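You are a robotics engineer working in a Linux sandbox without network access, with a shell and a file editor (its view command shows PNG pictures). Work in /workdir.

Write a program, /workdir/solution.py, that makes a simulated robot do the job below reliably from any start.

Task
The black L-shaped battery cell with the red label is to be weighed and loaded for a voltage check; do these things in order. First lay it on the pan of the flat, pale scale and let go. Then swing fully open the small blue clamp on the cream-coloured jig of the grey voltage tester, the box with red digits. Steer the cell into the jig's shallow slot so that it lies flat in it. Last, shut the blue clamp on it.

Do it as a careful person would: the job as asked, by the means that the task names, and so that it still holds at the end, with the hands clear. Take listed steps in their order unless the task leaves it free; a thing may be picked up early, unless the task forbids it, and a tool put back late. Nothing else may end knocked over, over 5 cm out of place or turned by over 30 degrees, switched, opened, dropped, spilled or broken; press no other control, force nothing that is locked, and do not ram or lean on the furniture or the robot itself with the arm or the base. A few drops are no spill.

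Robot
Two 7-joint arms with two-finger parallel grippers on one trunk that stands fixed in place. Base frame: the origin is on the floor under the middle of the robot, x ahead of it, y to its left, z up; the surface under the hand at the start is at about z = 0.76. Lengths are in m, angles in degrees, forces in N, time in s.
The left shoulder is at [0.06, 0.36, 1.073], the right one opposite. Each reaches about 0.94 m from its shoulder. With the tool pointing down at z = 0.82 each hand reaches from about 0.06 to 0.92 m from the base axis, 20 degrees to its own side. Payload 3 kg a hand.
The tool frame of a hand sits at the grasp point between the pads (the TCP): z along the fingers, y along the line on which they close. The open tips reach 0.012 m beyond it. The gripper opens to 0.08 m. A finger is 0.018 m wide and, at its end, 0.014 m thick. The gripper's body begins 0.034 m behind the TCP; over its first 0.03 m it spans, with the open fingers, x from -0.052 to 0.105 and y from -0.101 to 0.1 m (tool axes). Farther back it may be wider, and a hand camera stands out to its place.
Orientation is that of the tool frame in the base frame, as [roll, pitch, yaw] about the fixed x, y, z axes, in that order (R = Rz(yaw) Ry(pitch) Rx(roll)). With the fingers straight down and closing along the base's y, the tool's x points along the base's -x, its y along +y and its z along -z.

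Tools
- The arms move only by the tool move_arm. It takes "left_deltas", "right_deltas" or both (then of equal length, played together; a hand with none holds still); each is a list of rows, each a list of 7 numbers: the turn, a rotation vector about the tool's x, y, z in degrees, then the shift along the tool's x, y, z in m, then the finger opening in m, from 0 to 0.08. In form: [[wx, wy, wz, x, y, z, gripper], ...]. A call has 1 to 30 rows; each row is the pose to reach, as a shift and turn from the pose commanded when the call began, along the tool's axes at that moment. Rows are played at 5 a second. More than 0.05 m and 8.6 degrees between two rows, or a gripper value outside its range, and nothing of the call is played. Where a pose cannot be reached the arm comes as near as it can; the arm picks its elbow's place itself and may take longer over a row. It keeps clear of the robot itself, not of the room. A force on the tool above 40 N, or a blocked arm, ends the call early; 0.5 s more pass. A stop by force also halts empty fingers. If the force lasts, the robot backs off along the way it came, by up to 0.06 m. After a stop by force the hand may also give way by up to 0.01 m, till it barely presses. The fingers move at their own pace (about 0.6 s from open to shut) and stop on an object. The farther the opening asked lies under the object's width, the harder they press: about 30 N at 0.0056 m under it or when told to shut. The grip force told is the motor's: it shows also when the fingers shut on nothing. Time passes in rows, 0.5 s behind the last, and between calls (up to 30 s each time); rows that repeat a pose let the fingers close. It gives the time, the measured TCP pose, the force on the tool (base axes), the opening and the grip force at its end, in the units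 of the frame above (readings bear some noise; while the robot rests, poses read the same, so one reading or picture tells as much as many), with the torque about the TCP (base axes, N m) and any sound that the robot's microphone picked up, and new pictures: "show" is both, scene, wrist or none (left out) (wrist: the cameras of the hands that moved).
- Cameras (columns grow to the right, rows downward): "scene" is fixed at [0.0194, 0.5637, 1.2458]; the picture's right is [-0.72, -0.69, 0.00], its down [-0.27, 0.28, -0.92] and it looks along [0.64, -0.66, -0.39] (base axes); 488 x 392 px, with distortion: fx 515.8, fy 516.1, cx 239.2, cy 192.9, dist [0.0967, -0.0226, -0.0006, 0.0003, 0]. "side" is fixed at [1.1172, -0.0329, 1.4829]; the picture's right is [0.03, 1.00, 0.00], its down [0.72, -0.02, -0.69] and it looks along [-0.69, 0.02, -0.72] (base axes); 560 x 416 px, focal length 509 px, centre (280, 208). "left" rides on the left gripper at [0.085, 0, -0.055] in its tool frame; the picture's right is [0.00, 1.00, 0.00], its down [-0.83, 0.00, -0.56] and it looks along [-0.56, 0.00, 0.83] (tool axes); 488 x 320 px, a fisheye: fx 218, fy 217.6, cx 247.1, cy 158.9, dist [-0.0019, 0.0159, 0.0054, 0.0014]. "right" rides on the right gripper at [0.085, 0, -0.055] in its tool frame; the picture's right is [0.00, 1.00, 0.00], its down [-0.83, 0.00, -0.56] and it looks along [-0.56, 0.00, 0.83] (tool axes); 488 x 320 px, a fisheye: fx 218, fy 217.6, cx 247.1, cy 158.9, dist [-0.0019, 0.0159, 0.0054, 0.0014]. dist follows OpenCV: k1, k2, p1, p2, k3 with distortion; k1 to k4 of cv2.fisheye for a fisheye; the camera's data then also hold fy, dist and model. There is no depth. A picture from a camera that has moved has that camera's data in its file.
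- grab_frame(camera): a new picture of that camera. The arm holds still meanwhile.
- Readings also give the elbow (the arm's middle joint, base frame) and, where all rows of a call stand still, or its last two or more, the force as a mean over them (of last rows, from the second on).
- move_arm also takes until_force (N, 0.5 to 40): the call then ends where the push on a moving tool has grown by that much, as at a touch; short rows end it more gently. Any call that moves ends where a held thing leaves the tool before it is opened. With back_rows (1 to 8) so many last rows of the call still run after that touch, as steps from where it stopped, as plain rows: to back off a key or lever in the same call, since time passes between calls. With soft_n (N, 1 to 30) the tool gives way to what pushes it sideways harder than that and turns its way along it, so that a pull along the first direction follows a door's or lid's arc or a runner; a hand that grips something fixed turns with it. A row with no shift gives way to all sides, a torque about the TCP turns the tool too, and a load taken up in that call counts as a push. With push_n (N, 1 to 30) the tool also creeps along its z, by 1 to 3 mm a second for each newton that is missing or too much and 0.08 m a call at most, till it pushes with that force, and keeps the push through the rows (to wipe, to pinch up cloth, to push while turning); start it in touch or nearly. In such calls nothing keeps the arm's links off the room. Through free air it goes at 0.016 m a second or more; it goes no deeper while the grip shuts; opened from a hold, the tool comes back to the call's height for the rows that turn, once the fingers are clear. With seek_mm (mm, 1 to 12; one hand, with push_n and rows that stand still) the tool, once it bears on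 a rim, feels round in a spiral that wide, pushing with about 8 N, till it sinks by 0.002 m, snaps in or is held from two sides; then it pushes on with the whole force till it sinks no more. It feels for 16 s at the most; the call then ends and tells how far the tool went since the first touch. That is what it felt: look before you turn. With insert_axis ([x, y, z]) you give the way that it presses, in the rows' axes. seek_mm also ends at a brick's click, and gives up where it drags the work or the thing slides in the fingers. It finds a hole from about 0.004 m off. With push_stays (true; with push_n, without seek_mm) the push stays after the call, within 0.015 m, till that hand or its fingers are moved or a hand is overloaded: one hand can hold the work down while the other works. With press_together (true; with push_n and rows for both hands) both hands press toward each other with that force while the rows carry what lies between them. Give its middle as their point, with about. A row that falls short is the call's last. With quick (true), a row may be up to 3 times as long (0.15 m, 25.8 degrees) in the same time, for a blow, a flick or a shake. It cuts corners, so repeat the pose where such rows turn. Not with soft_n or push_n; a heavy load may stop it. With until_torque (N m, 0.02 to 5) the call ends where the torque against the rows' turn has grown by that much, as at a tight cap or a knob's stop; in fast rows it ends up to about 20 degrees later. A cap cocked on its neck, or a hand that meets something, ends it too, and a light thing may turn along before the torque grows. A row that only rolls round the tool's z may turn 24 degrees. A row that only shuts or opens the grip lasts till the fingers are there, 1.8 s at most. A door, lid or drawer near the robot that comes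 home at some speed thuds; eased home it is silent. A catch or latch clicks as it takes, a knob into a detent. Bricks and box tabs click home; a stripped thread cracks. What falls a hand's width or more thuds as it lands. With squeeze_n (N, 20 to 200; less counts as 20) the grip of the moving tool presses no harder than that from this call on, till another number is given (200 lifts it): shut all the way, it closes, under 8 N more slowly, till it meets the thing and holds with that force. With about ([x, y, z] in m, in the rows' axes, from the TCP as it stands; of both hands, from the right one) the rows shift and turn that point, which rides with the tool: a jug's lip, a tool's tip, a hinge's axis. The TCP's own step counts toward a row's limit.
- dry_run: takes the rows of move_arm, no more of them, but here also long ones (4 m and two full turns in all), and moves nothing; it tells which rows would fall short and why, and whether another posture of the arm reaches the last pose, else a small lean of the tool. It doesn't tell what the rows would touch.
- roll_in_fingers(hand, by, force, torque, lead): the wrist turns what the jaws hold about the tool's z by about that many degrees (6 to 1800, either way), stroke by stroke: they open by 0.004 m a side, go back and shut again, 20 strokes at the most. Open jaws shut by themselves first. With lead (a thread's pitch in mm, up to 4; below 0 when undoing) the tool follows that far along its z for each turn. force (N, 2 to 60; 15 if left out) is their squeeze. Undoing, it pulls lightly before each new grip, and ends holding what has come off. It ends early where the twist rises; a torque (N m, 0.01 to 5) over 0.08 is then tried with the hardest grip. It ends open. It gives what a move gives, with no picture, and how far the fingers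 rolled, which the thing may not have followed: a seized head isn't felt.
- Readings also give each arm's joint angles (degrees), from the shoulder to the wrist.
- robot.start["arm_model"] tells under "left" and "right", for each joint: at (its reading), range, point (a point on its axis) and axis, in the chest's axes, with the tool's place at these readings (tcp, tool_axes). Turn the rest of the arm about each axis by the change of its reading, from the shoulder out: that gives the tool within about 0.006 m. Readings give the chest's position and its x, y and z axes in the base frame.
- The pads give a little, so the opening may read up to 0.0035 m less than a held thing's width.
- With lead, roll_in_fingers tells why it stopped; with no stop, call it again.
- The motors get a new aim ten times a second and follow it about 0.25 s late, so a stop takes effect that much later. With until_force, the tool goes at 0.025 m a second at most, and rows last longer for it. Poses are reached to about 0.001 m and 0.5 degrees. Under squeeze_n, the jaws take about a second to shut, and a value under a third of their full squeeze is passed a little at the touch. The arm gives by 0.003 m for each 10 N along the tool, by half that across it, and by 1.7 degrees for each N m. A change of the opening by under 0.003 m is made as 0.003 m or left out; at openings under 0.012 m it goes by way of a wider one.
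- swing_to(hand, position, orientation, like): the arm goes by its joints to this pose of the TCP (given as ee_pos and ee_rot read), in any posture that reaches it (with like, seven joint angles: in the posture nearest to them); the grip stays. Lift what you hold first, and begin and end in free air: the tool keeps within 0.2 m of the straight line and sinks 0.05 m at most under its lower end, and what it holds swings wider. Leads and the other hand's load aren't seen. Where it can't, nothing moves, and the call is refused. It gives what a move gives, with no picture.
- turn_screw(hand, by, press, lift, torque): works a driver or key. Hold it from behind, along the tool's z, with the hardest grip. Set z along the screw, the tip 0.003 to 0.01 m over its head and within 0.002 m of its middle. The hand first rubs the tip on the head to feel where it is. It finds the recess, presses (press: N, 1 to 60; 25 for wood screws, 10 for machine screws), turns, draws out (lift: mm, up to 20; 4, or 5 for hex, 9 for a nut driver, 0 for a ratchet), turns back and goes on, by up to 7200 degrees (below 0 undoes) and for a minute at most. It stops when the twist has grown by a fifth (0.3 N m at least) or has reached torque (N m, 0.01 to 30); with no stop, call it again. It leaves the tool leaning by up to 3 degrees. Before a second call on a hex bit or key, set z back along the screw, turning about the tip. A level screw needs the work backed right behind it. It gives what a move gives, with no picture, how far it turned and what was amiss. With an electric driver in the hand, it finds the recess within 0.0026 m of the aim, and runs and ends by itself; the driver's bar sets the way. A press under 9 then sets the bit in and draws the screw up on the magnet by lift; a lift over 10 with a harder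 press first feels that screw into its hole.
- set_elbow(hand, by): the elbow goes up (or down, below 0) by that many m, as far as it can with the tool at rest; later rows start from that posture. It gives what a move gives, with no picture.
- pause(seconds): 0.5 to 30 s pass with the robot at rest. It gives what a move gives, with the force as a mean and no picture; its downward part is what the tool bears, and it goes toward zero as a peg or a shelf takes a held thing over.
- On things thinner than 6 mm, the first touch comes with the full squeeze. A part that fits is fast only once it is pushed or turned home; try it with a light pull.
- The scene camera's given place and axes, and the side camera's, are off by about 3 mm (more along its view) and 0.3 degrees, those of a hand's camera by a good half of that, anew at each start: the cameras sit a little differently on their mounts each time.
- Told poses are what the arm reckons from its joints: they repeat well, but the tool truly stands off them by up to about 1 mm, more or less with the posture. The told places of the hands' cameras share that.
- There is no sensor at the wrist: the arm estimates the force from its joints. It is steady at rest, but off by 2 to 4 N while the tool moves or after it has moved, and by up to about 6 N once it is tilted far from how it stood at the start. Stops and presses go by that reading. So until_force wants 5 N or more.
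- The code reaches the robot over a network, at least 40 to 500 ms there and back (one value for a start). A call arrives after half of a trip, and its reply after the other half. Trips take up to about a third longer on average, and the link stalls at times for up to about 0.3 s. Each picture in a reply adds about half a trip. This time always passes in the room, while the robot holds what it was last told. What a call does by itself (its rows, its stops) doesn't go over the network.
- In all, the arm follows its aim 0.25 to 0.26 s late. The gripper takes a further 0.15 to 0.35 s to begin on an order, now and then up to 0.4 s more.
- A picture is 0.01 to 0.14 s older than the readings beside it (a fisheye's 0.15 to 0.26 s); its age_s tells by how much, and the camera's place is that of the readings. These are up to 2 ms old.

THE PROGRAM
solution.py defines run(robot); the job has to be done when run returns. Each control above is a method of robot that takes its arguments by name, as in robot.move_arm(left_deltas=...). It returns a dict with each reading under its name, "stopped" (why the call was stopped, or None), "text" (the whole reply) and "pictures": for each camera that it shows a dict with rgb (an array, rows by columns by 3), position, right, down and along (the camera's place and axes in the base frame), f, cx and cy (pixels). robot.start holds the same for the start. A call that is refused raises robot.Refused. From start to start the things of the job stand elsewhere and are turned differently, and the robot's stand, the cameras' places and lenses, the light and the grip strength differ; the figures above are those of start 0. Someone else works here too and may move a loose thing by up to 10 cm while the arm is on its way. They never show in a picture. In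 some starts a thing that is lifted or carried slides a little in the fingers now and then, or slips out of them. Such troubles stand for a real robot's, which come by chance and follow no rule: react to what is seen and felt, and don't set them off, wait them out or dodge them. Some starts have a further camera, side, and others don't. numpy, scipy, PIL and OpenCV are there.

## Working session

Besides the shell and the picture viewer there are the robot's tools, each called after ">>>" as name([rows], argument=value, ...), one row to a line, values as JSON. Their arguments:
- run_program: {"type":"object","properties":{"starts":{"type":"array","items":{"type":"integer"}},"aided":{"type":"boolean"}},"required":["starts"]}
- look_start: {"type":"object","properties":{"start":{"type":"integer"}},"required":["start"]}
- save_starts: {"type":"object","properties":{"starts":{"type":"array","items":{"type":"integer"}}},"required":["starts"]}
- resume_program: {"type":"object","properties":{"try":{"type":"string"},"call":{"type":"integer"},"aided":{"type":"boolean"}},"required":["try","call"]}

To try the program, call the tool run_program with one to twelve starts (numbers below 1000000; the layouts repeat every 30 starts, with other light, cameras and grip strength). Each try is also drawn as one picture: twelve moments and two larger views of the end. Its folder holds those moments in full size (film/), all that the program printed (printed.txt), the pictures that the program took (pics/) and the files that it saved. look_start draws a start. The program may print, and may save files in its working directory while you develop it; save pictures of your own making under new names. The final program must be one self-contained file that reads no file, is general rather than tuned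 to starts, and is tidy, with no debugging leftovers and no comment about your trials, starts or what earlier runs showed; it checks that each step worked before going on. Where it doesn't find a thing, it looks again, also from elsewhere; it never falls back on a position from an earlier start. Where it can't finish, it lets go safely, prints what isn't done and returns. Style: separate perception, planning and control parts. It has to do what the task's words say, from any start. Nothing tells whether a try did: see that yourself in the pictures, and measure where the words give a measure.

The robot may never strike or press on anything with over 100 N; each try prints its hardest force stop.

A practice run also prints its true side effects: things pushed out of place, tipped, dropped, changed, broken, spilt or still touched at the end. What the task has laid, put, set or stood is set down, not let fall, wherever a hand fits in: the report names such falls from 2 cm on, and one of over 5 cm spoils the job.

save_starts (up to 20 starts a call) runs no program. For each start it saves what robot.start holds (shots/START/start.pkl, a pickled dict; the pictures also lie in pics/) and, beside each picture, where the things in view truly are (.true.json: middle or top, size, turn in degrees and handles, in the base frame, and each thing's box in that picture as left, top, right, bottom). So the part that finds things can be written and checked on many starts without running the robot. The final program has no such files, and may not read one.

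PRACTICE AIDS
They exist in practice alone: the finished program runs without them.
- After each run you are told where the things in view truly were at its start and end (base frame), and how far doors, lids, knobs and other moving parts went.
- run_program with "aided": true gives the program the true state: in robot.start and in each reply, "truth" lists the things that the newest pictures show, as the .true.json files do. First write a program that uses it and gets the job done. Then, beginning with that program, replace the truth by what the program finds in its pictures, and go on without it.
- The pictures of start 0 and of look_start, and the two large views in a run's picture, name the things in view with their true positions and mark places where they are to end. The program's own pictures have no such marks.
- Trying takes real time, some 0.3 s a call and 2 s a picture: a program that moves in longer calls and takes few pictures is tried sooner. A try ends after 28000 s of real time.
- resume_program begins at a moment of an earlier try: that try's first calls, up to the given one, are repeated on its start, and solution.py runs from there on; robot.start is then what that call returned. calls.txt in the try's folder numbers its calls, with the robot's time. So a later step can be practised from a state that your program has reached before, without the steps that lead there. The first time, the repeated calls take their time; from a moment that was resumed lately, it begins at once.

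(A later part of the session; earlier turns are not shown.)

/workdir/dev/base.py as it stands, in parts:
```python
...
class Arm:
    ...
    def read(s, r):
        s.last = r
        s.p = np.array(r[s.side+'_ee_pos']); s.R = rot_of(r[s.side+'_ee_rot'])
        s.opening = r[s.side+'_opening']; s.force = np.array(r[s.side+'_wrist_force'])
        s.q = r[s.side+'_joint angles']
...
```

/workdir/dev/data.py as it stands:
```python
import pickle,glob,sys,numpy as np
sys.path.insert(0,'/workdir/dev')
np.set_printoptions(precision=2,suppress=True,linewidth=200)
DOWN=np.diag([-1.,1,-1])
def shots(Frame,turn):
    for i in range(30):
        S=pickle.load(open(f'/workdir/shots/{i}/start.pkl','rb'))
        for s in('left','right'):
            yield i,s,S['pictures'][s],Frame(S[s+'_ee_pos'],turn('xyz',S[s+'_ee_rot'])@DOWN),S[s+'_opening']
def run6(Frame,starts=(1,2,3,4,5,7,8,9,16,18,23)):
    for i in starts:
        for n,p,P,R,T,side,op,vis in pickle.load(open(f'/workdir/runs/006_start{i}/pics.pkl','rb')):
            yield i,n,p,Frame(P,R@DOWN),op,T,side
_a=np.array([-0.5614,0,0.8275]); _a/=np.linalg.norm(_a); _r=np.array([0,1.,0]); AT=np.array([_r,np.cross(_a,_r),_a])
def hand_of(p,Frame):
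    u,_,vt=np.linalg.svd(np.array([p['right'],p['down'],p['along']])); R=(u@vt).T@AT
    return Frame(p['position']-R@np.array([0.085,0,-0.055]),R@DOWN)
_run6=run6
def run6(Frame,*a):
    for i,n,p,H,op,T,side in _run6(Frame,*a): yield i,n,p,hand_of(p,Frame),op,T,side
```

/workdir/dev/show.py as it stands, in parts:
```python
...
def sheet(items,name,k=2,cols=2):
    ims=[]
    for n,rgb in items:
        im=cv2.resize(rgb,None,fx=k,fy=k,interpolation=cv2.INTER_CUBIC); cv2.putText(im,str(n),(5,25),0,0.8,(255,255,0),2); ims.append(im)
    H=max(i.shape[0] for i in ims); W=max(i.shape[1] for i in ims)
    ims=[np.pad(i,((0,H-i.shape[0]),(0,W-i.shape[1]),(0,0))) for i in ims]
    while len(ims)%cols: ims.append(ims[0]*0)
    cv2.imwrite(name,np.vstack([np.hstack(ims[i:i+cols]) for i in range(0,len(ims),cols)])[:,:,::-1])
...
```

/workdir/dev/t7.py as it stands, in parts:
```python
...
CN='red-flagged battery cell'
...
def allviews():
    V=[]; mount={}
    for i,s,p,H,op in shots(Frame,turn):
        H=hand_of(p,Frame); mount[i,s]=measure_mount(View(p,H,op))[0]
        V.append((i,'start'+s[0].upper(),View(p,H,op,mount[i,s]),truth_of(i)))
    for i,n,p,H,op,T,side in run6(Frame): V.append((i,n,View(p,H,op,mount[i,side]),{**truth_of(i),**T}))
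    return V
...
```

```bash
cd /workdir; cat > dev/p1.py <<'E'
"""Weigh the red-labelled battery cell, then clamp it in the voltage tester's jig.

The left hand moves the cell and the right hand works the clamp. Everything is found with
the two hand cameras. Poses are in metres and degrees; the models of the things and the
tolerances are written in millimetres.
"""
import math
from collections import namedtuple

import cv2
import numpy as np
from scipy.spatial.transform import Rotation

MM = 0.001
UP = np.array([0.0, 0.0, 1.0])


# ========================================================================================
# Geometry and models
# ========================================================================================

def turn(axes, angles):
    return Rotation.from_euler(axes, angles, degrees=True).as_matrix()


def wrap(angle):
    return (angle + 180.0) % 360.0 - 180.0


class Frame:
    """A rigid pose. Calling it maps points from its own axes into its parent's."""

    def __init__(self, p=(0, 0, 0), R=np.eye(3)):
        self.p, self.R = np.array(p, float), np.array(R, float)

    @staticmethod
    def level(p, yaw=0.0):
        return Frame(p, turn("z", yaw))

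    @staticmethod
    def mm(x, y, z, yaw=0.0):
        return Frame.level(np.array([x, y, z]) * MM, yaw)

    def __call__(self, points):
        return np.asarray(points, float) @ self.R.T + self.p

    def __matmul__(self, other):
        return Frame(self(other.p), self.R @ other.R)

    def inv(self):
        return Frame(-self.R.T @ self.p, self.R.T)

    def raised(self, height):
        return Frame(self.p + UP * height, self.R)

    def at_z(self, z):
        return self.raised(z - self.p[2])

    def levelled(self):
        return Frame.level(self.p, self.yaw)

    def nudged(self, step):
        """Shifted by step[:3] and turned by step[3:], in its own axes."""
        return self @ Frame(step[:3], Rotation.from_rotvec(step[3:], degrees=True).as_matrix())

    @property
    def yaw(self):
        return math.degrees(math.atan2(self.R[1, 0] - self.R[0, 1], self.R[0, 0] + self.R[1, 1]))

    @property
    def tilt(self):
        return math.degrees(math.acos(np.clip(self.R[2, 2], -1, 1)))

    def near(self, other, mm, degrees):
        angle = math.degrees(Rotation.from_matrix(self.R.T @ other.R).magnitude())
        return np.linalg.norm(other.p - self.p) <= mm * MM and angle <= degrees


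def rectangle(x0, x1, y0, y1):
    return np.array([(x0, y0), (x1, y0), (x1, y1), (x0, y1)], float)


def at_height(xy, z):
    xy = np.asarray(xy, float)
    return np.concatenate([xy, np.full(xy.shape[:-1] + (1,), z)], -1)


def box_corners(x0, x1, y0, y1, z0, z1):
    return np.vstack([at_height(rectangle(x0, x1, y0, y1), z) for z in (z0, z1)])


def distance_outside(outline, points):
    """Signed distance of points (..., 2) from an outline: negative inside it."""
    contour = np.asarray(outline, np.float32)
    flat = np.asarray(points, float).reshape(-1, 2)
    distances = [-cv2.pointPolygonTest(contour, tuple(point), True) for point in flat]
    return np.reshape(distances, np.shape(points)[:-1])


BENCH_Z = 0.76      # rough height of the bench, refined by sight and touch

# Cell axes: origin under the middle of its bounding box, x along the long leg, y to the tabs.
CELL_OUTLINE = np.array([(49, 28), (10.6, 28), (10.6, 5.3), (-49, 5.3), (-49, -30.3),
                         (49, -30.3)])
CELL_LABEL = rectangle(-29.7, 0.2, -21.0, -5.1)
CELL_BOXES = [(-49, 49, -30.3, 5.3, 0, 4), (10.6, 49, 5.3, 42, 0, 4)]

# Scale axes: origin in the middle of its top, x away from its display.
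SCALE_OUTLINE = rectangle(-110, 110, -85, 85)
PAN_OUTLINE = rectangle(-52, 88, -73, 73)
SCALE_HEIGHT = 18

# Jig axes: origin in the middle of the slot's floor, x toward the tester box.
JIG_OUTLINE = rectangle(-51.9, 97.7, -71, 71)
JIG_HEIGHT = 17.6
FENCE_HEIGHT = 4

# Clamp axes: origin on the hinge, turning about y; those of the jig when it is shut.
CLAMP_HINGE = Frame.mm(73, -31, 14)
CLAMP_PLATE = (-42, 5, -19, 19, -3, 3)
CLAMP_PAD = (-42, -26, -18, 18, -12, -3)
CLAMP_KNOB = (-44, -28, -8, 8, 15, 29)
CLAMP_OPEN = 62

# Hand axes: the tool's, turned over so that a hand that points down has z up.
TOOL_TO_HAND = np.diag([-1.0, 1.0, -1.0])
FINGERTIP = 12


def clamp_frame(jig, angle):
    return jig @ CLAMP_HINGE @ Frame(R=turn("y", angle))


def hand_boxes(opening):
    """What the hand's camera sees of the hand, as boxes (x0, x1, y0, y1, z0, z1)."""
    half = opening / MM / 2
    boxes = [(-19, 60, -105, 105, 33, 50)]
    for inner, outer, low, high in ((0, 14, -FINGERTIP, 4), (9, 22, 2, 12), (16, 29, 10, 34)):
        boxes += [(-9, 9, half + inner, half + outer, low, high),
                  (-9, 9, -half - outer, -half - inner, low, high)]
    return boxes


# ========================================================================================
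# Perception
# ========================================================================================

class View:
    """A picture of a hand's fisheye camera, with the pose of that hand."""

    FIELD = math.radians(60)

    def __init__(self, picture, hand, opening, mount_error=(0, 0, 0)):
        self.rgb = picture["rgb"].astype(np.float32)
        self.hand, self.opening = hand, opening
        self.blinds = [(hand, hand_boxes(opening))]
        u, _, vt = np.linalg.svd(np.array([picture[k] for k in ("right", "down", "along")]))
        self.axes = u @ vt
        self.eye = np.array(picture["position"]) + hand.R @ np.asarray(mount_error, float)
        self.focal = np.array([picture["f"], picture.get("fy", picture["f"])])
        self.centre = np.array([picture["cx"], picture["cy"]])
        self.lens = np.r_[np.array(picture["dist"], float)[3::-1], 1.0]

    def project(self, points):
        q = (points - self.eye) @ self.axes.T
        radius = np.hypot(q[..., 0], q[..., 1]) + 1e-12
        angle = np.arctan2(radius, q[..., 2])
        stretch = angle * np.polyval(self.lens, angle ** 2) / radius
        return q[..., :2] * stretch[..., None] * self.focal + self.centre

    def colours(self, pixels):
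        pixels = pixels.astype(np.float32)
        return cv2.remap(self.rgb, pixels[..., 0], pixels[..., 1], cv2.INTER_CUBIC,
                         borderMode=cv2.BORDER_REPLICATE).clip(0, 255)

    def sees(self, points, margin=1.5):
        """Which points lie in the picture and not behind the hand or what it holds."""
        pixels = self.project(points)
        seen = ((pixels > 3) & (pixels < np.array(self.rgb.shape[1::-1]) - 4)).all(-1)
        seen &= np.linalg.norm((pixels - self.centre) / self.focal, axis=-1) < self.FIELD
        for frame, boxes in self.blinds:
            eye = frame.inv()(self.eye) / MM
            rays = frame.inv()(points) / MM - eye + 1e-9
            for box in boxes:
                a = (np.array(box[0::2]) - margin - eye) / rays
                b = (np.array(box[1::2]) + margin - eye) / rays
                seen &= np.minimum(a, b).max(-1) > np.maximum(a, b).min(-1)
        return seen


def ramp(value, zero, one):
    return np.clip((value - zero) / (one - zero), 0, 1)


def colour_classes(rgb):
    """How well each pixel agrees with each colour word, from 0 to 1."""
    r, g, b = np.moveaxis(rgb, -1, 0)
    total, brightness = r + g + b + 30, rgb.mean(-1)
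    mat = ramp((np.minimum(g - r, g - b)) / total, 0.015, 0.05)
    red = ramp((r - g) / total, 0.05, 0.12) * ramp((g - b) / total, 0.10, 0.06)
    grey = (1 - mat) * ramp((rgb.max(-1) - rgb.min(-1)) / total, 0.17, 0.11)
    dark, pale = grey * ramp(brightness, 140, 105), grey * ramp(brightness, 95, 140)
    return {"mat": mat, "red": red, "dark": dark, "pale": pale, "grey": grey,
            "blue": ramp((b - r) / total, 0.14, 0.22), "not dark": 1 - dark, "not pale": 1 - pale}


class TopView:
    """A view laid out on a level grid: rows run along the base's x, columns along its y."""

    def __init__(self, view, centre, half_size, pitch):
        steps = np.arange(-half_size, half_size, pitch)
        self.points = at_height(np.stack(np.meshgrid(steps, steps, indexing="ij"), -1), 0) + centre
        self.seen = view.sees(self.points).astype(np.float32)
        self.classes = colour_classes(view.colours(view.project(self.points)))


class Pattern:
    """A thing's colours from above, for finding it roughly at any place and turn.

    A zone is (colour, outline, inner, outer, full): the band between two distances from the
    outline, and the share of it in that colour that earns the full score.
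    """

    def __init__(self, zones, pitch, yaws):
        self.pitch, self.yaws = pitch * MM, yaws
        size = math.ceil(max(np.hypot(*z[1].T).max() + max(z[3], 0) for z in zones) / pitch)
        steps = np.arange(-size, size + 1) * pitch
        grid = np.stack(np.meshgrid(steps, steps, indexing="ij"), -1)
        self.size, self.zones = size, []
        for colour, outline, inner, outer, full in zones:
            distance = distance_outside(outline, grid)
            band = ((distance > inner) & (distance < outer)).astype(np.float32)
            self.zones.append((colour, band / band.sum(), full))

    def best_match(self, view, centre, radius):
        """The best score (0 to 1) and level pose within a square round `centre`."""
        top = TopView(view, centre, radius + self.size * self.pitch, self.pitch)
        layers = [np.dstack([top.classes[colour] * top.seen, top.seen]).astype(np.float32)
                  for colour, _, _ in self.zones]
        best = (0.0, None)
        for yaw in self.yaws:
            spin = cv2.getRotationMatrix2D((self.size, self.size), float(yaw), 1)
            score = np.ones(top.seen.shape, np.float32)
            for layer, (_, band, full) in zip(layers, self.zones):
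                sums = cv2.filter2D(layer, -1, cv2.warpAffine(band, spin, band.shape),
                                    borderType=cv2.BORDER_CONSTANT)
                score *= np.clip(sums[..., 0] / np.maximum(sums[..., 1], 0.45) / full, 0, 1)
            peak = np.unravel_index(score.argmax(), score.shape)
            if score[peak] > best[0]:
                best = (float(score[peak]), Frame.level(top.points[peak], yaw))
        return best


class Edges:
    """Points along a thing's straight edges, for fitting its exact pose.

    A segment is (start, end, out, wall, tint). The colour mix `tint` falls across the edge in
    the direction `out`. Where the wall under an edge faces the camera, its foot is what shows.
    """

    def __init__(self, segments, spacing, inset):
        rows = []
        for start, end, out, wall, tint in segments:
            length = np.linalg.norm(end - start)
            along = (end - start) / length
            for s in np.linspace(inset, length - inset, max(2, round(length / spacing))):
                rows.append(((start + along * s) * MM, along, out, wall * MM, tint))
        self.points, self.along, self.out, self.wall, self.tint = map(np.array, zip(*rows))

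    @staticmethod
    def of_outline(corners, z, wall, tint, closed=True):
        """The segments of a level outline whose corners run anticlockwise."""
        corners = at_height(corners, z)
        pairs = list(zip(corners, np.roll(corners, -1, 0)))[:None if closed else -1]
        return [(a, b, np.cross(b - a, UP) / np.linalg.norm(b - a), wall, tint) for a, b in pairs]

    def search(self, view, pose, reach):
        """Each point with its normal in the picture, the edge's offset on it and its contrast."""
        facing = ((pose.inv()(view.eye) - self.points) * self.out).sum(1) > 0
        points = self.points - np.outer(self.wall * facing, UP)
        pixels = view.project(pose(points))
        along = view.project(pose(points + self.along * MM)) - pixels
        out = view.project(pose(points + self.out * MM)) - pixels
        span = float(np.clip(reach * np.median(np.linalg.norm(along, axis=1)), 2.0, 25.0))
        along /= np.linalg.norm(along, axis=1, keepdims=True)
        normal = along[:, ::-1] * (1, -1)
        normal *= np.sign((normal * out).sum(1))[:, None]

        steps = np.arange(-math.ceil(span) - 3, math.ceil(span) + 3.1, 0.5)
        line = pixels[:, None] + normal[:, None] * steps[:, None]
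        light = np.mean([(view.colours(line + along[:, None] * side) / 255) ** 2.2
                         for side in (-1.2, 0, 1.2)], axis=0)
        grain = np.sqrt(light.mean((1, 2)) + 0.003)[:, None] / 120
        profile = cv2.GaussianBlur((light * self.tint[:, None]).sum(-1) / grain, (9, 1), 1.4)
        fall = -np.gradient(profile, 0.5, axis=1)
        peaks = (fall >= np.roll(fall, 1, 1)) & (fall >= np.roll(fall, -1, 1)) & (abs(steps) <= span)
        merit = peaks * np.sqrt(fall.clip(0)) * np.exp(-0.5 * (steps / span) ** 2)
        rows, best = np.arange(len(points)), merit.argmax(1).clip(1, len(steps) - 2)
        before, peak, after = (fall[rows, best + k] for k in (-1, 0, 1))
        shift = (after - before) / np.maximum(2 * peak - before - after, 1e-6)
        return points, normal, steps[best] + 0.25 * shift.clip(-1, 1), peak * (merit.max(1) > 0)

    def fit(self, view, guess, slack, reach, sees=None):
        """The support (share of visible points that lie on an edge) and the fitted pose.

        `slack` tells how far the guess may be off (3 x mm, 3 x degrees, in its own axes), and
        `reach` how far from it the edges are first sought.
        """
        scale = np.array(slack, float) * (MM, MM, MM, 1, 1, 1)
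        state, support = np.zeros(6), 0.0
        for width in (reach, reach, reach * 0.6, reach * 0.35, 1.2, 0.8, 0.8):
            pose = guess.nudged(state * scale)
            points, normal, offset, contrast = self.search(view, pose, width)
            visible = (sees or view.sees)(pose(points))
            if visible.mean() < 0.25:
                return 0.0, guess
            pixels = view.project(pose(points))
            slopes = np.stack([((view.project(guess.nudged((state + d) * scale)(points)) - pixels)
                                * normal).sum(1) for d in np.eye(6) * 0.01], 1) / 0.01
            trust, change = visible * ramp(contrast, 0, 3), np.zeros(6)
            for tolerance in np.geomspace(max(1.0, 2 * np.median(abs(offset[visible]))), 0.6, 6):
                weight = trust / (1 + ((offset - slopes @ change) / tolerance) ** 2)
                change = np.linalg.solve(slopes.T @ (slopes * weight[:, None]) + np.eye(6),
                                         slopes.T @ (weight * offset) - state)
            state += change
            support = np.mean(((abs(offset - slopes @ change) < 1.2) & (contrast > 1.2))[visible])
        return float(support), guess.nudged(state * scale)


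WHITE, RED = np.array([0.33, 0.33, 0.33]), np.array([1.0, 0.0, 0.0])
NOT_GREEN = np.array([0.5, -1.6, 0.65])
INSIDE = -math.inf

Thing = namedtuple("Thing", "name pattern edges slack reach heights")

CELL = Thing(
    "cell",
    Pattern([("red", CELL_LABEL, INSIDE, 0, 0.8), ("dark", CELL_OUTLINE, INSIDE, -2, 0.85),
             ("not dark", CELL_OUTLINE, 2.5, 10, 1)], 3, range(0, 360, 6)),
    Edges(Edges.of_outline(CELL_OUTLINE[1:].tolist() + [CELL_OUTLINE[0]], 2.9, 2.9, NOT_GREEN, False)
          + Edges.of_outline(CELL_LABEL, 3.6, 0, RED), 2.5, 2.5),
    slack=(6, 6, 8, 5, 5, 5), reach=5, heights=(0, SCALE_HEIGHT))

SCALE = Thing(
    "scale",
    Pattern([("pale", SCALE_OUTLINE, INSIDE, -4, 0.7), ("grey", SCALE_OUTLINE, INSIDE, -3, 1),
             ("mat", SCALE_OUTLINE, 3, 14, 1)], 5, range(-90, 90, 5)),
    Edges(Edges.of_outline(SCALE_OUTLINE, 0, 0, RED), 6, 22),
    slack=(10, 10, 1, 0.3, 0.3, 5), reach=10, heights=(SCALE_HEIGHT,))

JIG = Thing(
    "jig",
    Pattern([("pale", JIG_OUTLINE, INSIDE, -3, 0.9), ("not pale", JIG_OUTLINE, 4, 18, 1),
             ("blue", rectangle(30, 105, -60, -4), INSIDE, 0, 0.08)], 5, range(0, 360, 6)),
    Edges(Edges.of_outline(JIG_OUTLINE[[2, 3, 0, 1]], 0, JIG_HEIGHT, RED, False)
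          + Edges.of_outline([(JIG_OUTLINE[2, 0], 0), JIG_OUTLINE[2]], 0, 0, RED, False), 3, 3),
    slack=(10, 10, 4, 0.5, 0.5, 5), reach=10, heights=(JIG_HEIGHT,))


def search_for(thing, view, centre, radius, heights):
    """The thing's pose within `radius` of a place, lying at one of the heights, or None."""
    matches = [thing.pattern.best_match(view, at_height(centre[:2], z), radius) for z in heights]
    fits = [thing.edges.fit(view, rough, thing.slack, thing.reach)
            for score, rough in matches if score > 0.3]
    support, pose = max(fits, key=lambda fit: fit[0], default=(0.0, None))
    return pose if support > 0.55 else None


def measure_mount(view):
    """How far the camera sits off its told place, from the seams between pads and fingers."""
    segments = []
    for side in (-1, 1):
        apex = np.array([-9, side * (view.opening / MM / 2 + 9.4), 4.3])
        segments += [(apex, apex + way, (0, -side, 0), 0, WHITE) for way in ((0, 0, -14), (17, 0, 0))]
    support, seen = Edges(segments, 1.2, 2).fit(view, view.hand, (5, 5, 5, 0.01, 0.01, 0.01), 5,
                                                sees=lambda points: np.ones(len(points), bool))
    return -(view.hand.inv() @ seen).p if support > 0.8 else None
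E
cat > dev/t8.py <<'E'
from t7 import *; import time,sys
V=allviews()
cellT=lambda T: Frame.level(np.array(T[CN]['centre'])-[0,0,0.002],T[CN]['yaw'])
jigT=lambda T: Frame.level(T['tester jig']['top'])
scaleT=lambda T: Frame.level(np.array(T['small steel-top scale']['centre'])+[0,0,0.009])
def err(t,p):
    d=t.inv()@p; return np.r_[d.p*1000,Rotation.from_matrix(d.R).as_rotvec(degrees=True)].round(1)
if __name__=='__main__':
  th,tr={'c':(CELL,cellT),'j':(JIG,jigT),'s':(SCALE,scaleT)}[sys.argv[1]]; names=sys.argv[2].split(','); tt=time.time(); k=0
  for i,n,v,T in V:
    if n not in names: continue
    t=tr(T); k+=1
    sc,r=th.pattern.best_match(v,np.array([0.55,0.05,0.76+th.heights[0]*MM]),0.42)
    vis=v.sees(t(th.edges.points)).mean()
    if r is None: print(i,n,'vis %.2f none'%vis); continue
    su,p=th.edges.fit(v,r,th.slack,th.reach); e=err(t,p)
    if len(sys.argv)>3 and (sc<0.15 and vis<0.7): continue
    print(i,n,'vis %.2f score %.2f sup %.2f'%(vis,sc,su),e if abs(e).max()<30 else 'WRONG')
  print((time.time()-tt)/k)
E
(python3 dev/t8.py c surveyL,surveyR >/tmp/a.txt & python3 dev/t8.py j surveyL,surveyR > /tmp/b.txt; wait); cat /tmp/a.txt /tmp/b.txt;  python3 dev/t8.py s surveyL,surveyR
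```

```text
Traceback (most recent call last):
  File "/workdir/dev/t8.py", line 2, in <module>
    V=allviews()
  File "/workdir/dev/t7.py", line 14, in allviews
    V.append((i,'start'+s[0].upper(),View(p,H,op,mount[i,s]),truth_of(i)))
                                     ~~~~^^^^^^^^^^^^^^^^^^^
  File "/workdir/dev/p1.py", line 159, in __init__
    self.eye = np.array(picture["position"]) + hand.R @ np.asarray(mount_error, float)
                                               ~~~~~~~^~~~~~~~~~~~~~~~~~~~~~~~~~~~~~~~
ValueError: matmul: Input operand 1 does not have enough dimensions (has 0, gufunc core with signature (n?,k),(k,m?)->(n?,m?) requires 1)
Traceback (most recent call last):
  File "/workdir/dev/t8.py", line 2, in <module>
    V=allviews()
  File "/workdir/dev/t7.py", line 14, in allviews
    V.append((i,'start'+s[0].upper(),View(p,H,op,mount[i,s]),truth_of(i)))
                                     ~~~~^^^^^^^^^^^^^^^^^^^
  File "/workdir/dev/p1.py", line 159, in __init__
    self.eye = np.array(picture["position"]) + hand.R @ np.asarray(mount_error, float)
                                               ~~~~~~~^~~~~~~~~~~~~~~~~~~~~~~~~~~~~~~~
ValueError: matmul: Input operand 1 does not have enough dimensions (has 0, gufunc core with signature (n?,k),(k,m?)->(n?,m?) requires 1)
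Traceback (most recent call last):
  File "/workdir/dev/t8.py", line 2, in <module>
    V=allviews()
  File "/workdir/dev/t7.py", line 14, in allviews
    V.append((i,'start'+s[0].upper(),View(p,H,op,mount[i,s]),truth_of(i)))
                                     ~~~~^^^^^^^^^^^^^^^^^^^
  File "/workdir/dev/p1.py", line 159, in __init__
    self.eye = np.array(picture["position"]) + hand.R @ np.asarray(mount_error, float)
                                               ~~~~~~~^~~~~~~~~~~~~~~~~~~~~~~~~~~~~~~~
ValueError: matmul: Input operand 1 does not have enough dimensions (has 0, gufunc core with signature (n?,k),(k,m?)->(n?,m?) requires 1)
```

```bash
cd /workdir; sed -i 's/measure_mount(View(p,H,op))\[0\]/measure_mount(View(p,H,op))/' dev/t7.py; (python3 dev/t8.py c surveyL,surveyR >/tmp/a.txt 2>&1 & python3 dev/t8.py j surveyL,surveyR > /tmp/b.txt 2>&1; wait); cat /tmp/a.txt /tmp/b.txt;  python3 dev/t8.py s surveyL,surveyR
```

```text
1 surveyL vis 1.00 score 0.90 sup 0.79 [ 2.8 -1.1 -7.7  4.  -0.   1. ]
1 surveyR vis 1.00 score 0.90 sup 0.91 [ 3.  -1.4  2.1 -2.8 -0.1  0.7]
2 surveyL vis 1.00 score 0.88 sup 0.79 [ 0.7  0.7 -0.4  2.  -8.2  5.1]
2 surveyR vis 1.00 score 0.92 sup 0.80 [-0.7  0.9 -9.  -6.7 -6.7  0.6]
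3 surveyL vis 1.00 score 0.92 sup 0.72 [-2.6  2.6 -6.6  0.5 -4.6  2.4]
3 surveyR vis 1.00 score 0.80 sup 0.72 [-0.1  1.5 -4.1  1.7  1.8 -0.1]
4 surveyL vis 1.00 score 0.87 sup 0.68 [-4.2  0.7 -3.8  0.   1.   0.1]
4 surveyR vis 1.00 score 0.93 sup 0.89 [-1.1  1.  -2.1 -1.2  2.1 -0.6]
5 surveyL vis 1.00 score 0.93 sup 0.80 [ 2.2  2.9 -1.5 -2.7 -0.3  1.4]
5 surveyR vis 1.00 score 0.89 sup 0.86 [-1.9 -1.   1.5  2.1  4.3  0.5]
7 surveyL vis 1.00 score 0.89 sup 0.79 [-3.4  5.6  3.   2.4 -4.4  2.8]
7 surveyR vis 1.00 score 0.92 sup 0.91 [-1.7 -1.5 -1.9 -0.9  1.  -0.1]
8 surveyL vis 1.00 score 0.91 sup 0.77 [ 1.3 -1.5 -3.2  4.7  0.8  2.3]
8 surveyR vis 1.00 score 0.94 sup 0.79 [  1.   -0.8 -12.3   0.8  -1.8   0.4]
9 surveyL vis 1.00 score 0.92 sup 0.81 [ 3.  -2.7 -5.3  1.4  1.6  1. ]
9 surveyR vis 1.00 score 0.94 sup 0.79 [ 4.6  0.5  4.6  2.9 -2.8 -3.5]
16 surveyL vis 1.00 score 0.89 sup 0.67 [-0.9  1.5 -2.7 -4.1  3.1  1.1]
16 surveyR vis 1.00 score 0.92 sup 0.75 [ 0.9  0.6 -4.6 -0.7  5.   0.5]
18 surveyL vis 1.00 score 0.94 sup 0.81 [-0.8  0.1 -8.  -3.9 -6.4 -0.8]
18 surveyR vis 1.00 score 0.83 sup 0.89 [ 1.5  1.3 -1.9  2.  -0.2 -1.2]
23 surveyL vis 1.00 score 0.90 sup 0.81 [ 0.7  1.8 -2.3  5.9  4.8  2.4]
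23 surveyR vis 1.00 score 0.91 sup 0.81 [  0.2  -0.1 -14.    3.5  -1.1   1.9]
2.478145545179194
1 surveyL vis 0.51 score 0.35 sup 0.30 WRONG
1 surveyR vis 0.73 score 0.96 sup 1.00 [-0.4 -0.4 -1.8 -0.1 -0.1 -0.2]
2 surveyL vis 0.32 score 0.13 sup 0.31 WRONG
2 surveyR vis 0.68 score 0.96 sup 1.00 [ 0.4 -0.5 -0.8 -0.1  0.1  0.1]
3 surveyL vis 0.59 score 0.99 sup 0.95 [ 6.1  0.2  1.  -0.  -0.1 -0. ]
3 surveyR vis 1.00 score 0.98 sup 0.85 [ 7.5 -1.5  1.6  0.   0.   0. ]
4 surveyL vis 0.73 score 0.93 sup 0.52 [-1.7 -2.   1.4 -0.1 -0.1 -1.6]
4 surveyR vis 1.00 score 0.97 sup 1.00 [-0.9 -1.1  1.4  0.1 -0.1  0.1]
5 surveyL vis 0.96 score 0.92 sup 0.82 [ 3.8 -2.1 -6.5 -0.6  0.3 -0.4]
5 surveyR vis 1.00 score 0.97 sup 0.88 [ 3.3 -1.2  0.1  0.1  0.5 -0.1]
7 surveyL vis 0.36 score 0.25 sup 0.21 WRONG
7 surveyR vis 0.76 score 0.97 sup 1.00 [ 1.  -0.5 -1.8 -0.1 -0.1 -0.1]
8 surveyL vis 0.74 score 0.94 sup 0.88 [ 6.1  0.6 -0.4  0.1 -0.1 -0.2]
8 surveyR vis 1.00 score 0.99 sup 0.88 [ 5.9 -2.4  1.9 -0.  -0.1  0. ]
9 surveyL vis 0.64 score 0.96 sup 0.98 [-5.3  3.6 -3.8  0.3 -0.  -0.2]
9 surveyR vis 1.00 score 0.96 sup 0.88 [ 7.1 -1.6  1.1  0.  -0.3 -0.2]
16 surveyL vis 0.61 score 0.97 sup 0.46 [-4.5 -0.   0.1  0.  -0.  -2.4]
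16 surveyR vis 1.00 score 0.99 sup 0.86 [ 5.4  0.5  1.9  0.1 -0.2 -0.1]
18 surveyL vis 0.42 score 0.45 sup 0.36 WRONG
18 surveyR vis 1.00 score 0.95 sup 1.00 [-0.7 -1.7  1.6 -0.   0.1  0.1]
23 surveyL vis 0.91 score 0.89 sup 0.83 [ 4.7  0.9 -1.5 -0.  -0.   0.2]
23 surveyR vis 1.00 score 0.97 sup 0.86 [ 6.6 -1.4  0.7 -0.1  0.4 -0. ]
0.8814158331264149
1 surveyL vis 0.94 score 0.78 sup 1.00 [-0.7 -0.3 -2.4 -0.2  0.4 -0.3]
1 surveyR vis 0.80 score 0.61 sup 0.51 WRONG
2 surveyL vis 0.96 score 0.72 sup 0.98 [-3.1  1.2 -2.2 -0.2  0.4  0. ]
2 surveyR vis 0.63 score 0.67 sup 0.56 WRONG
3 surveyL vis 1.00 score 0.95 sup 1.00 [-3.5 -1.  -2.6 -0.1  0.2  0.2]
3 surveyR vis 0.65 score 0.54 sup 0.53 WRONG
4 surveyL vis 1.00 score 0.86 sup 1.00 [ 1.6 -2.5 -2.4  0.1  0.2  0.1]
4 surveyR vis 0.55 score 0.68 sup 0.88 WRONG
5 surveyL vis 1.00 score 0.96 sup 1.00 [-1.8  1.2 -3.4 -0.1  0.3 -0.1]
5 surveyR vis 1.00 score 0.50 sup 0.76 WRONG
7 surveyL vis 1.00 score 0.99 sup 0.91 [-7.2 -0.5 -2.9 -0.2  0.7 -0.5]
7 surveyR vis 0.62 score 0.65 sup 0.67 WRONG
8 surveyL vis 1.00 score 0.85 sup 1.00 [-2.1 -1.3 -3.1  0.1  0.5  0. ]
8 surveyR vis 0.60 score 0.66 sup 0.53 WRONG
9 surveyL vis 1.00 score 0.97 sup 1.00 [-5.5  2.1 -3.4 -0.1  0.6 -0. ]
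9 surveyR vis 0.63 score 0.53 sup 0.56 WRONG
16 surveyL vis 1.00 score 0.88 sup 1.00 [-1.4 -1.2 -2.4 -0.1  0.2 -0.1]
16 surveyR vis 0.64 score 0.59 sup 0.45 WRONG
18 surveyL vis 1.00 score 0.92 sup 1.00 [ 0.2 -2.4 -2.4 -0.1  0.2  0.1]
18 surveyR vis 0.57 score 0.59 sup 0.67 WRONG
23 surveyL vis 1.00 score 0.92 sup 1.00 [-2.1 -0.2 -2.9  0.1  0.3  0. ]
23 surveyR vis 0.71 score 0.61 sup 0.97 [-0.5 -2.6 -0.5 -0.3  0.1  0.1]
0.5486877939917825
```

```bash
cd /workdir; python3 - <<'E'
s=open('dev/p1.py').read()
s=s.replace('''        light = np.mean([(view.colours(line + along[:, None] * side) / 255) ** 2.2
                         for side in (-1.2, 0, 1.2)], axis=0)
        grain = np.sqrt(light.mean((1, 2)) + 0.003)[:, None] / 120
        profile = cv2.GaussianBlur((light * self.tint[:, None]).sum(-1) / grain, (9, 1), 1.4)
''','''        levels = np.mean([view.colours(line + along[:, None] * side) for side in (-1.2, 0, 1.2)], 0)
        mean = levels.mean((1, 2), keepdims=True) + 10
        levels = mean / gamma * (levels / mean) ** gamma
        profile = cv2.GaussianBlur((levels * self.tint[:, None]).sum(-1), (9, 1), 1.4)
''').replace("def search(self, view, pose, reach):","def search(self, view, pose, reach, gamma):")
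s=s.replace("for width in (reach, reach, reach * 0.6, reach * 0.35, 1.2, 0.8, 0.8):","for width, gamma in [(reach * k, 0.6) for k in (1, 1, 0.6, 0.3)] + [(0.8, 2.2)] * 2:").replace("self.search(view, pose, width)","self.search(view, pose, width, gamma)")
open('dev/p1.py','w').write(s)
E
cat > dev/t9.py <<'E'
from t8 import *; from show import sheet
items=[]
for i,n,v,T in V:
    if n in('surveyR','surveyL') and i in(2,4,5):
        top=TopView(v,np.array([0.55,0.05,0.778]),0.55,0.002); im=v.colours(v.project(top.points))*(0.4+0.6*top.seen[...,None]); im=im.astype(np.uint8).copy()
        sc,r=SCALE.pattern.best_match(v,np.array([0.55,0.05,0.778]),0.42)
        P=(r(at_height(SCALE_OUTLINE,0)*MM)-top.points[0,0])[:,1::-1]/0.002; cv2.polylines(im,[P.astype(np.int32)],True,(255,0,255))
        c=top.classes; cl=(np.dstack([c['pale'],c['mat'],c['dark']])*255*top.seen[...,None]).astype(np.uint8)
        items.append((f'{i}{n} {sc:.2f}',np.hstack([im,cl])[50:500]))
sheet(items,'v/a.png',0.9,2)
E
python3 dev/t9.py & python3 dev/t8.py j surveyL,surveyR; wait
```

```text
1 surveyL vis 0.51 score 0.35 sup 0.30 WRONG
1 surveyR vis 0.73 score 0.96 sup 1.00 [-0.5 -0.4 -1.8 -0.1 -0.1 -0.2]
2 surveyL vis 0.32 score 0.13 sup 0.27 WRONG
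2 surveyR vis 0.68 score 0.96 sup 1.00 [ 0.4 -0.5 -0.8 -0.1  0.1  0.1]
3 surveyL vis 0.59 score 0.99 sup 0.93 [-2.5 -0.2  0.5 -0.1 -0.1 -0. ]
3 surveyR vis 1.00 score 0.98 sup 0.76 [-1.4 -1.6  1.5  0.   0.1  0.1]
4 surveyL vis 0.73 score 0.93 sup 0.52 [-1.8 -2.   1.4 -0.1 -0.1 -1.6]
4 surveyR vis 1.00 score 0.97 sup 1.00 [-0.9 -1.1  1.4  0.1 -0.1  0.1]
5 surveyL vis 0.96 score 0.92 sup 0.80 [ 3.7 -2.  -6.3 -0.5  0.2 -0.4]
5 surveyR vis 1.00 score 0.97 sup 0.71 [-1.2 -1.3  0.9  0.1  0.1 -0.1]
7 surveyL vis 0.36 score 0.25 sup 0.21 WRONG
7 surveyR vis 0.76 score 0.97 sup 1.00 [ 1.  -0.6 -1.8 -0.1 -0.1 -0.1]
8 surveyL vis 0.74 score 0.94 sup 0.89 [-2.7  0.2 -0.8  0.1 -0.2 -0. ]
8 surveyR vis 1.00 score 0.99 sup 1.00 [-3.3 -2.4  1.2 -0.   0.4  0. ]
9 surveyL vis 0.64 score 0.96 sup 0.98 [-5.3  3.6 -3.8  0.3 -0.1 -0.2]
9 surveyR vis 1.00 score 0.96 sup 1.00 [-1.6 -1.5  0.6 -0.1  0.1 -0. ]
16 surveyL vis 0.61 score 0.97 sup 0.49 [-3.8  0.   0.1 -0.  -0.  -2.3]
16 surveyR vis 1.00 score 0.99 sup 1.00 [-3.1  0.6  1.3  0.1  0.3  0.1]
18 surveyL vis 0.42 score 0.45 sup 0.38 WRONG
18 surveyR vis 1.00 score 0.95 sup 1.00 [-0.7 -1.7  1.6 -0.   0.1  0.1]
23 surveyL vis 0.91 score 0.89 sup 0.60 [-0.2  0.8 -1.6  0.   0.1 -0.4]
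23 surveyR vis 1.00 score 0.97 sup 1.00 [-0.9 -1.4  1.3 -0.1 -0.1 -0.1]
0.8543380498886108
```

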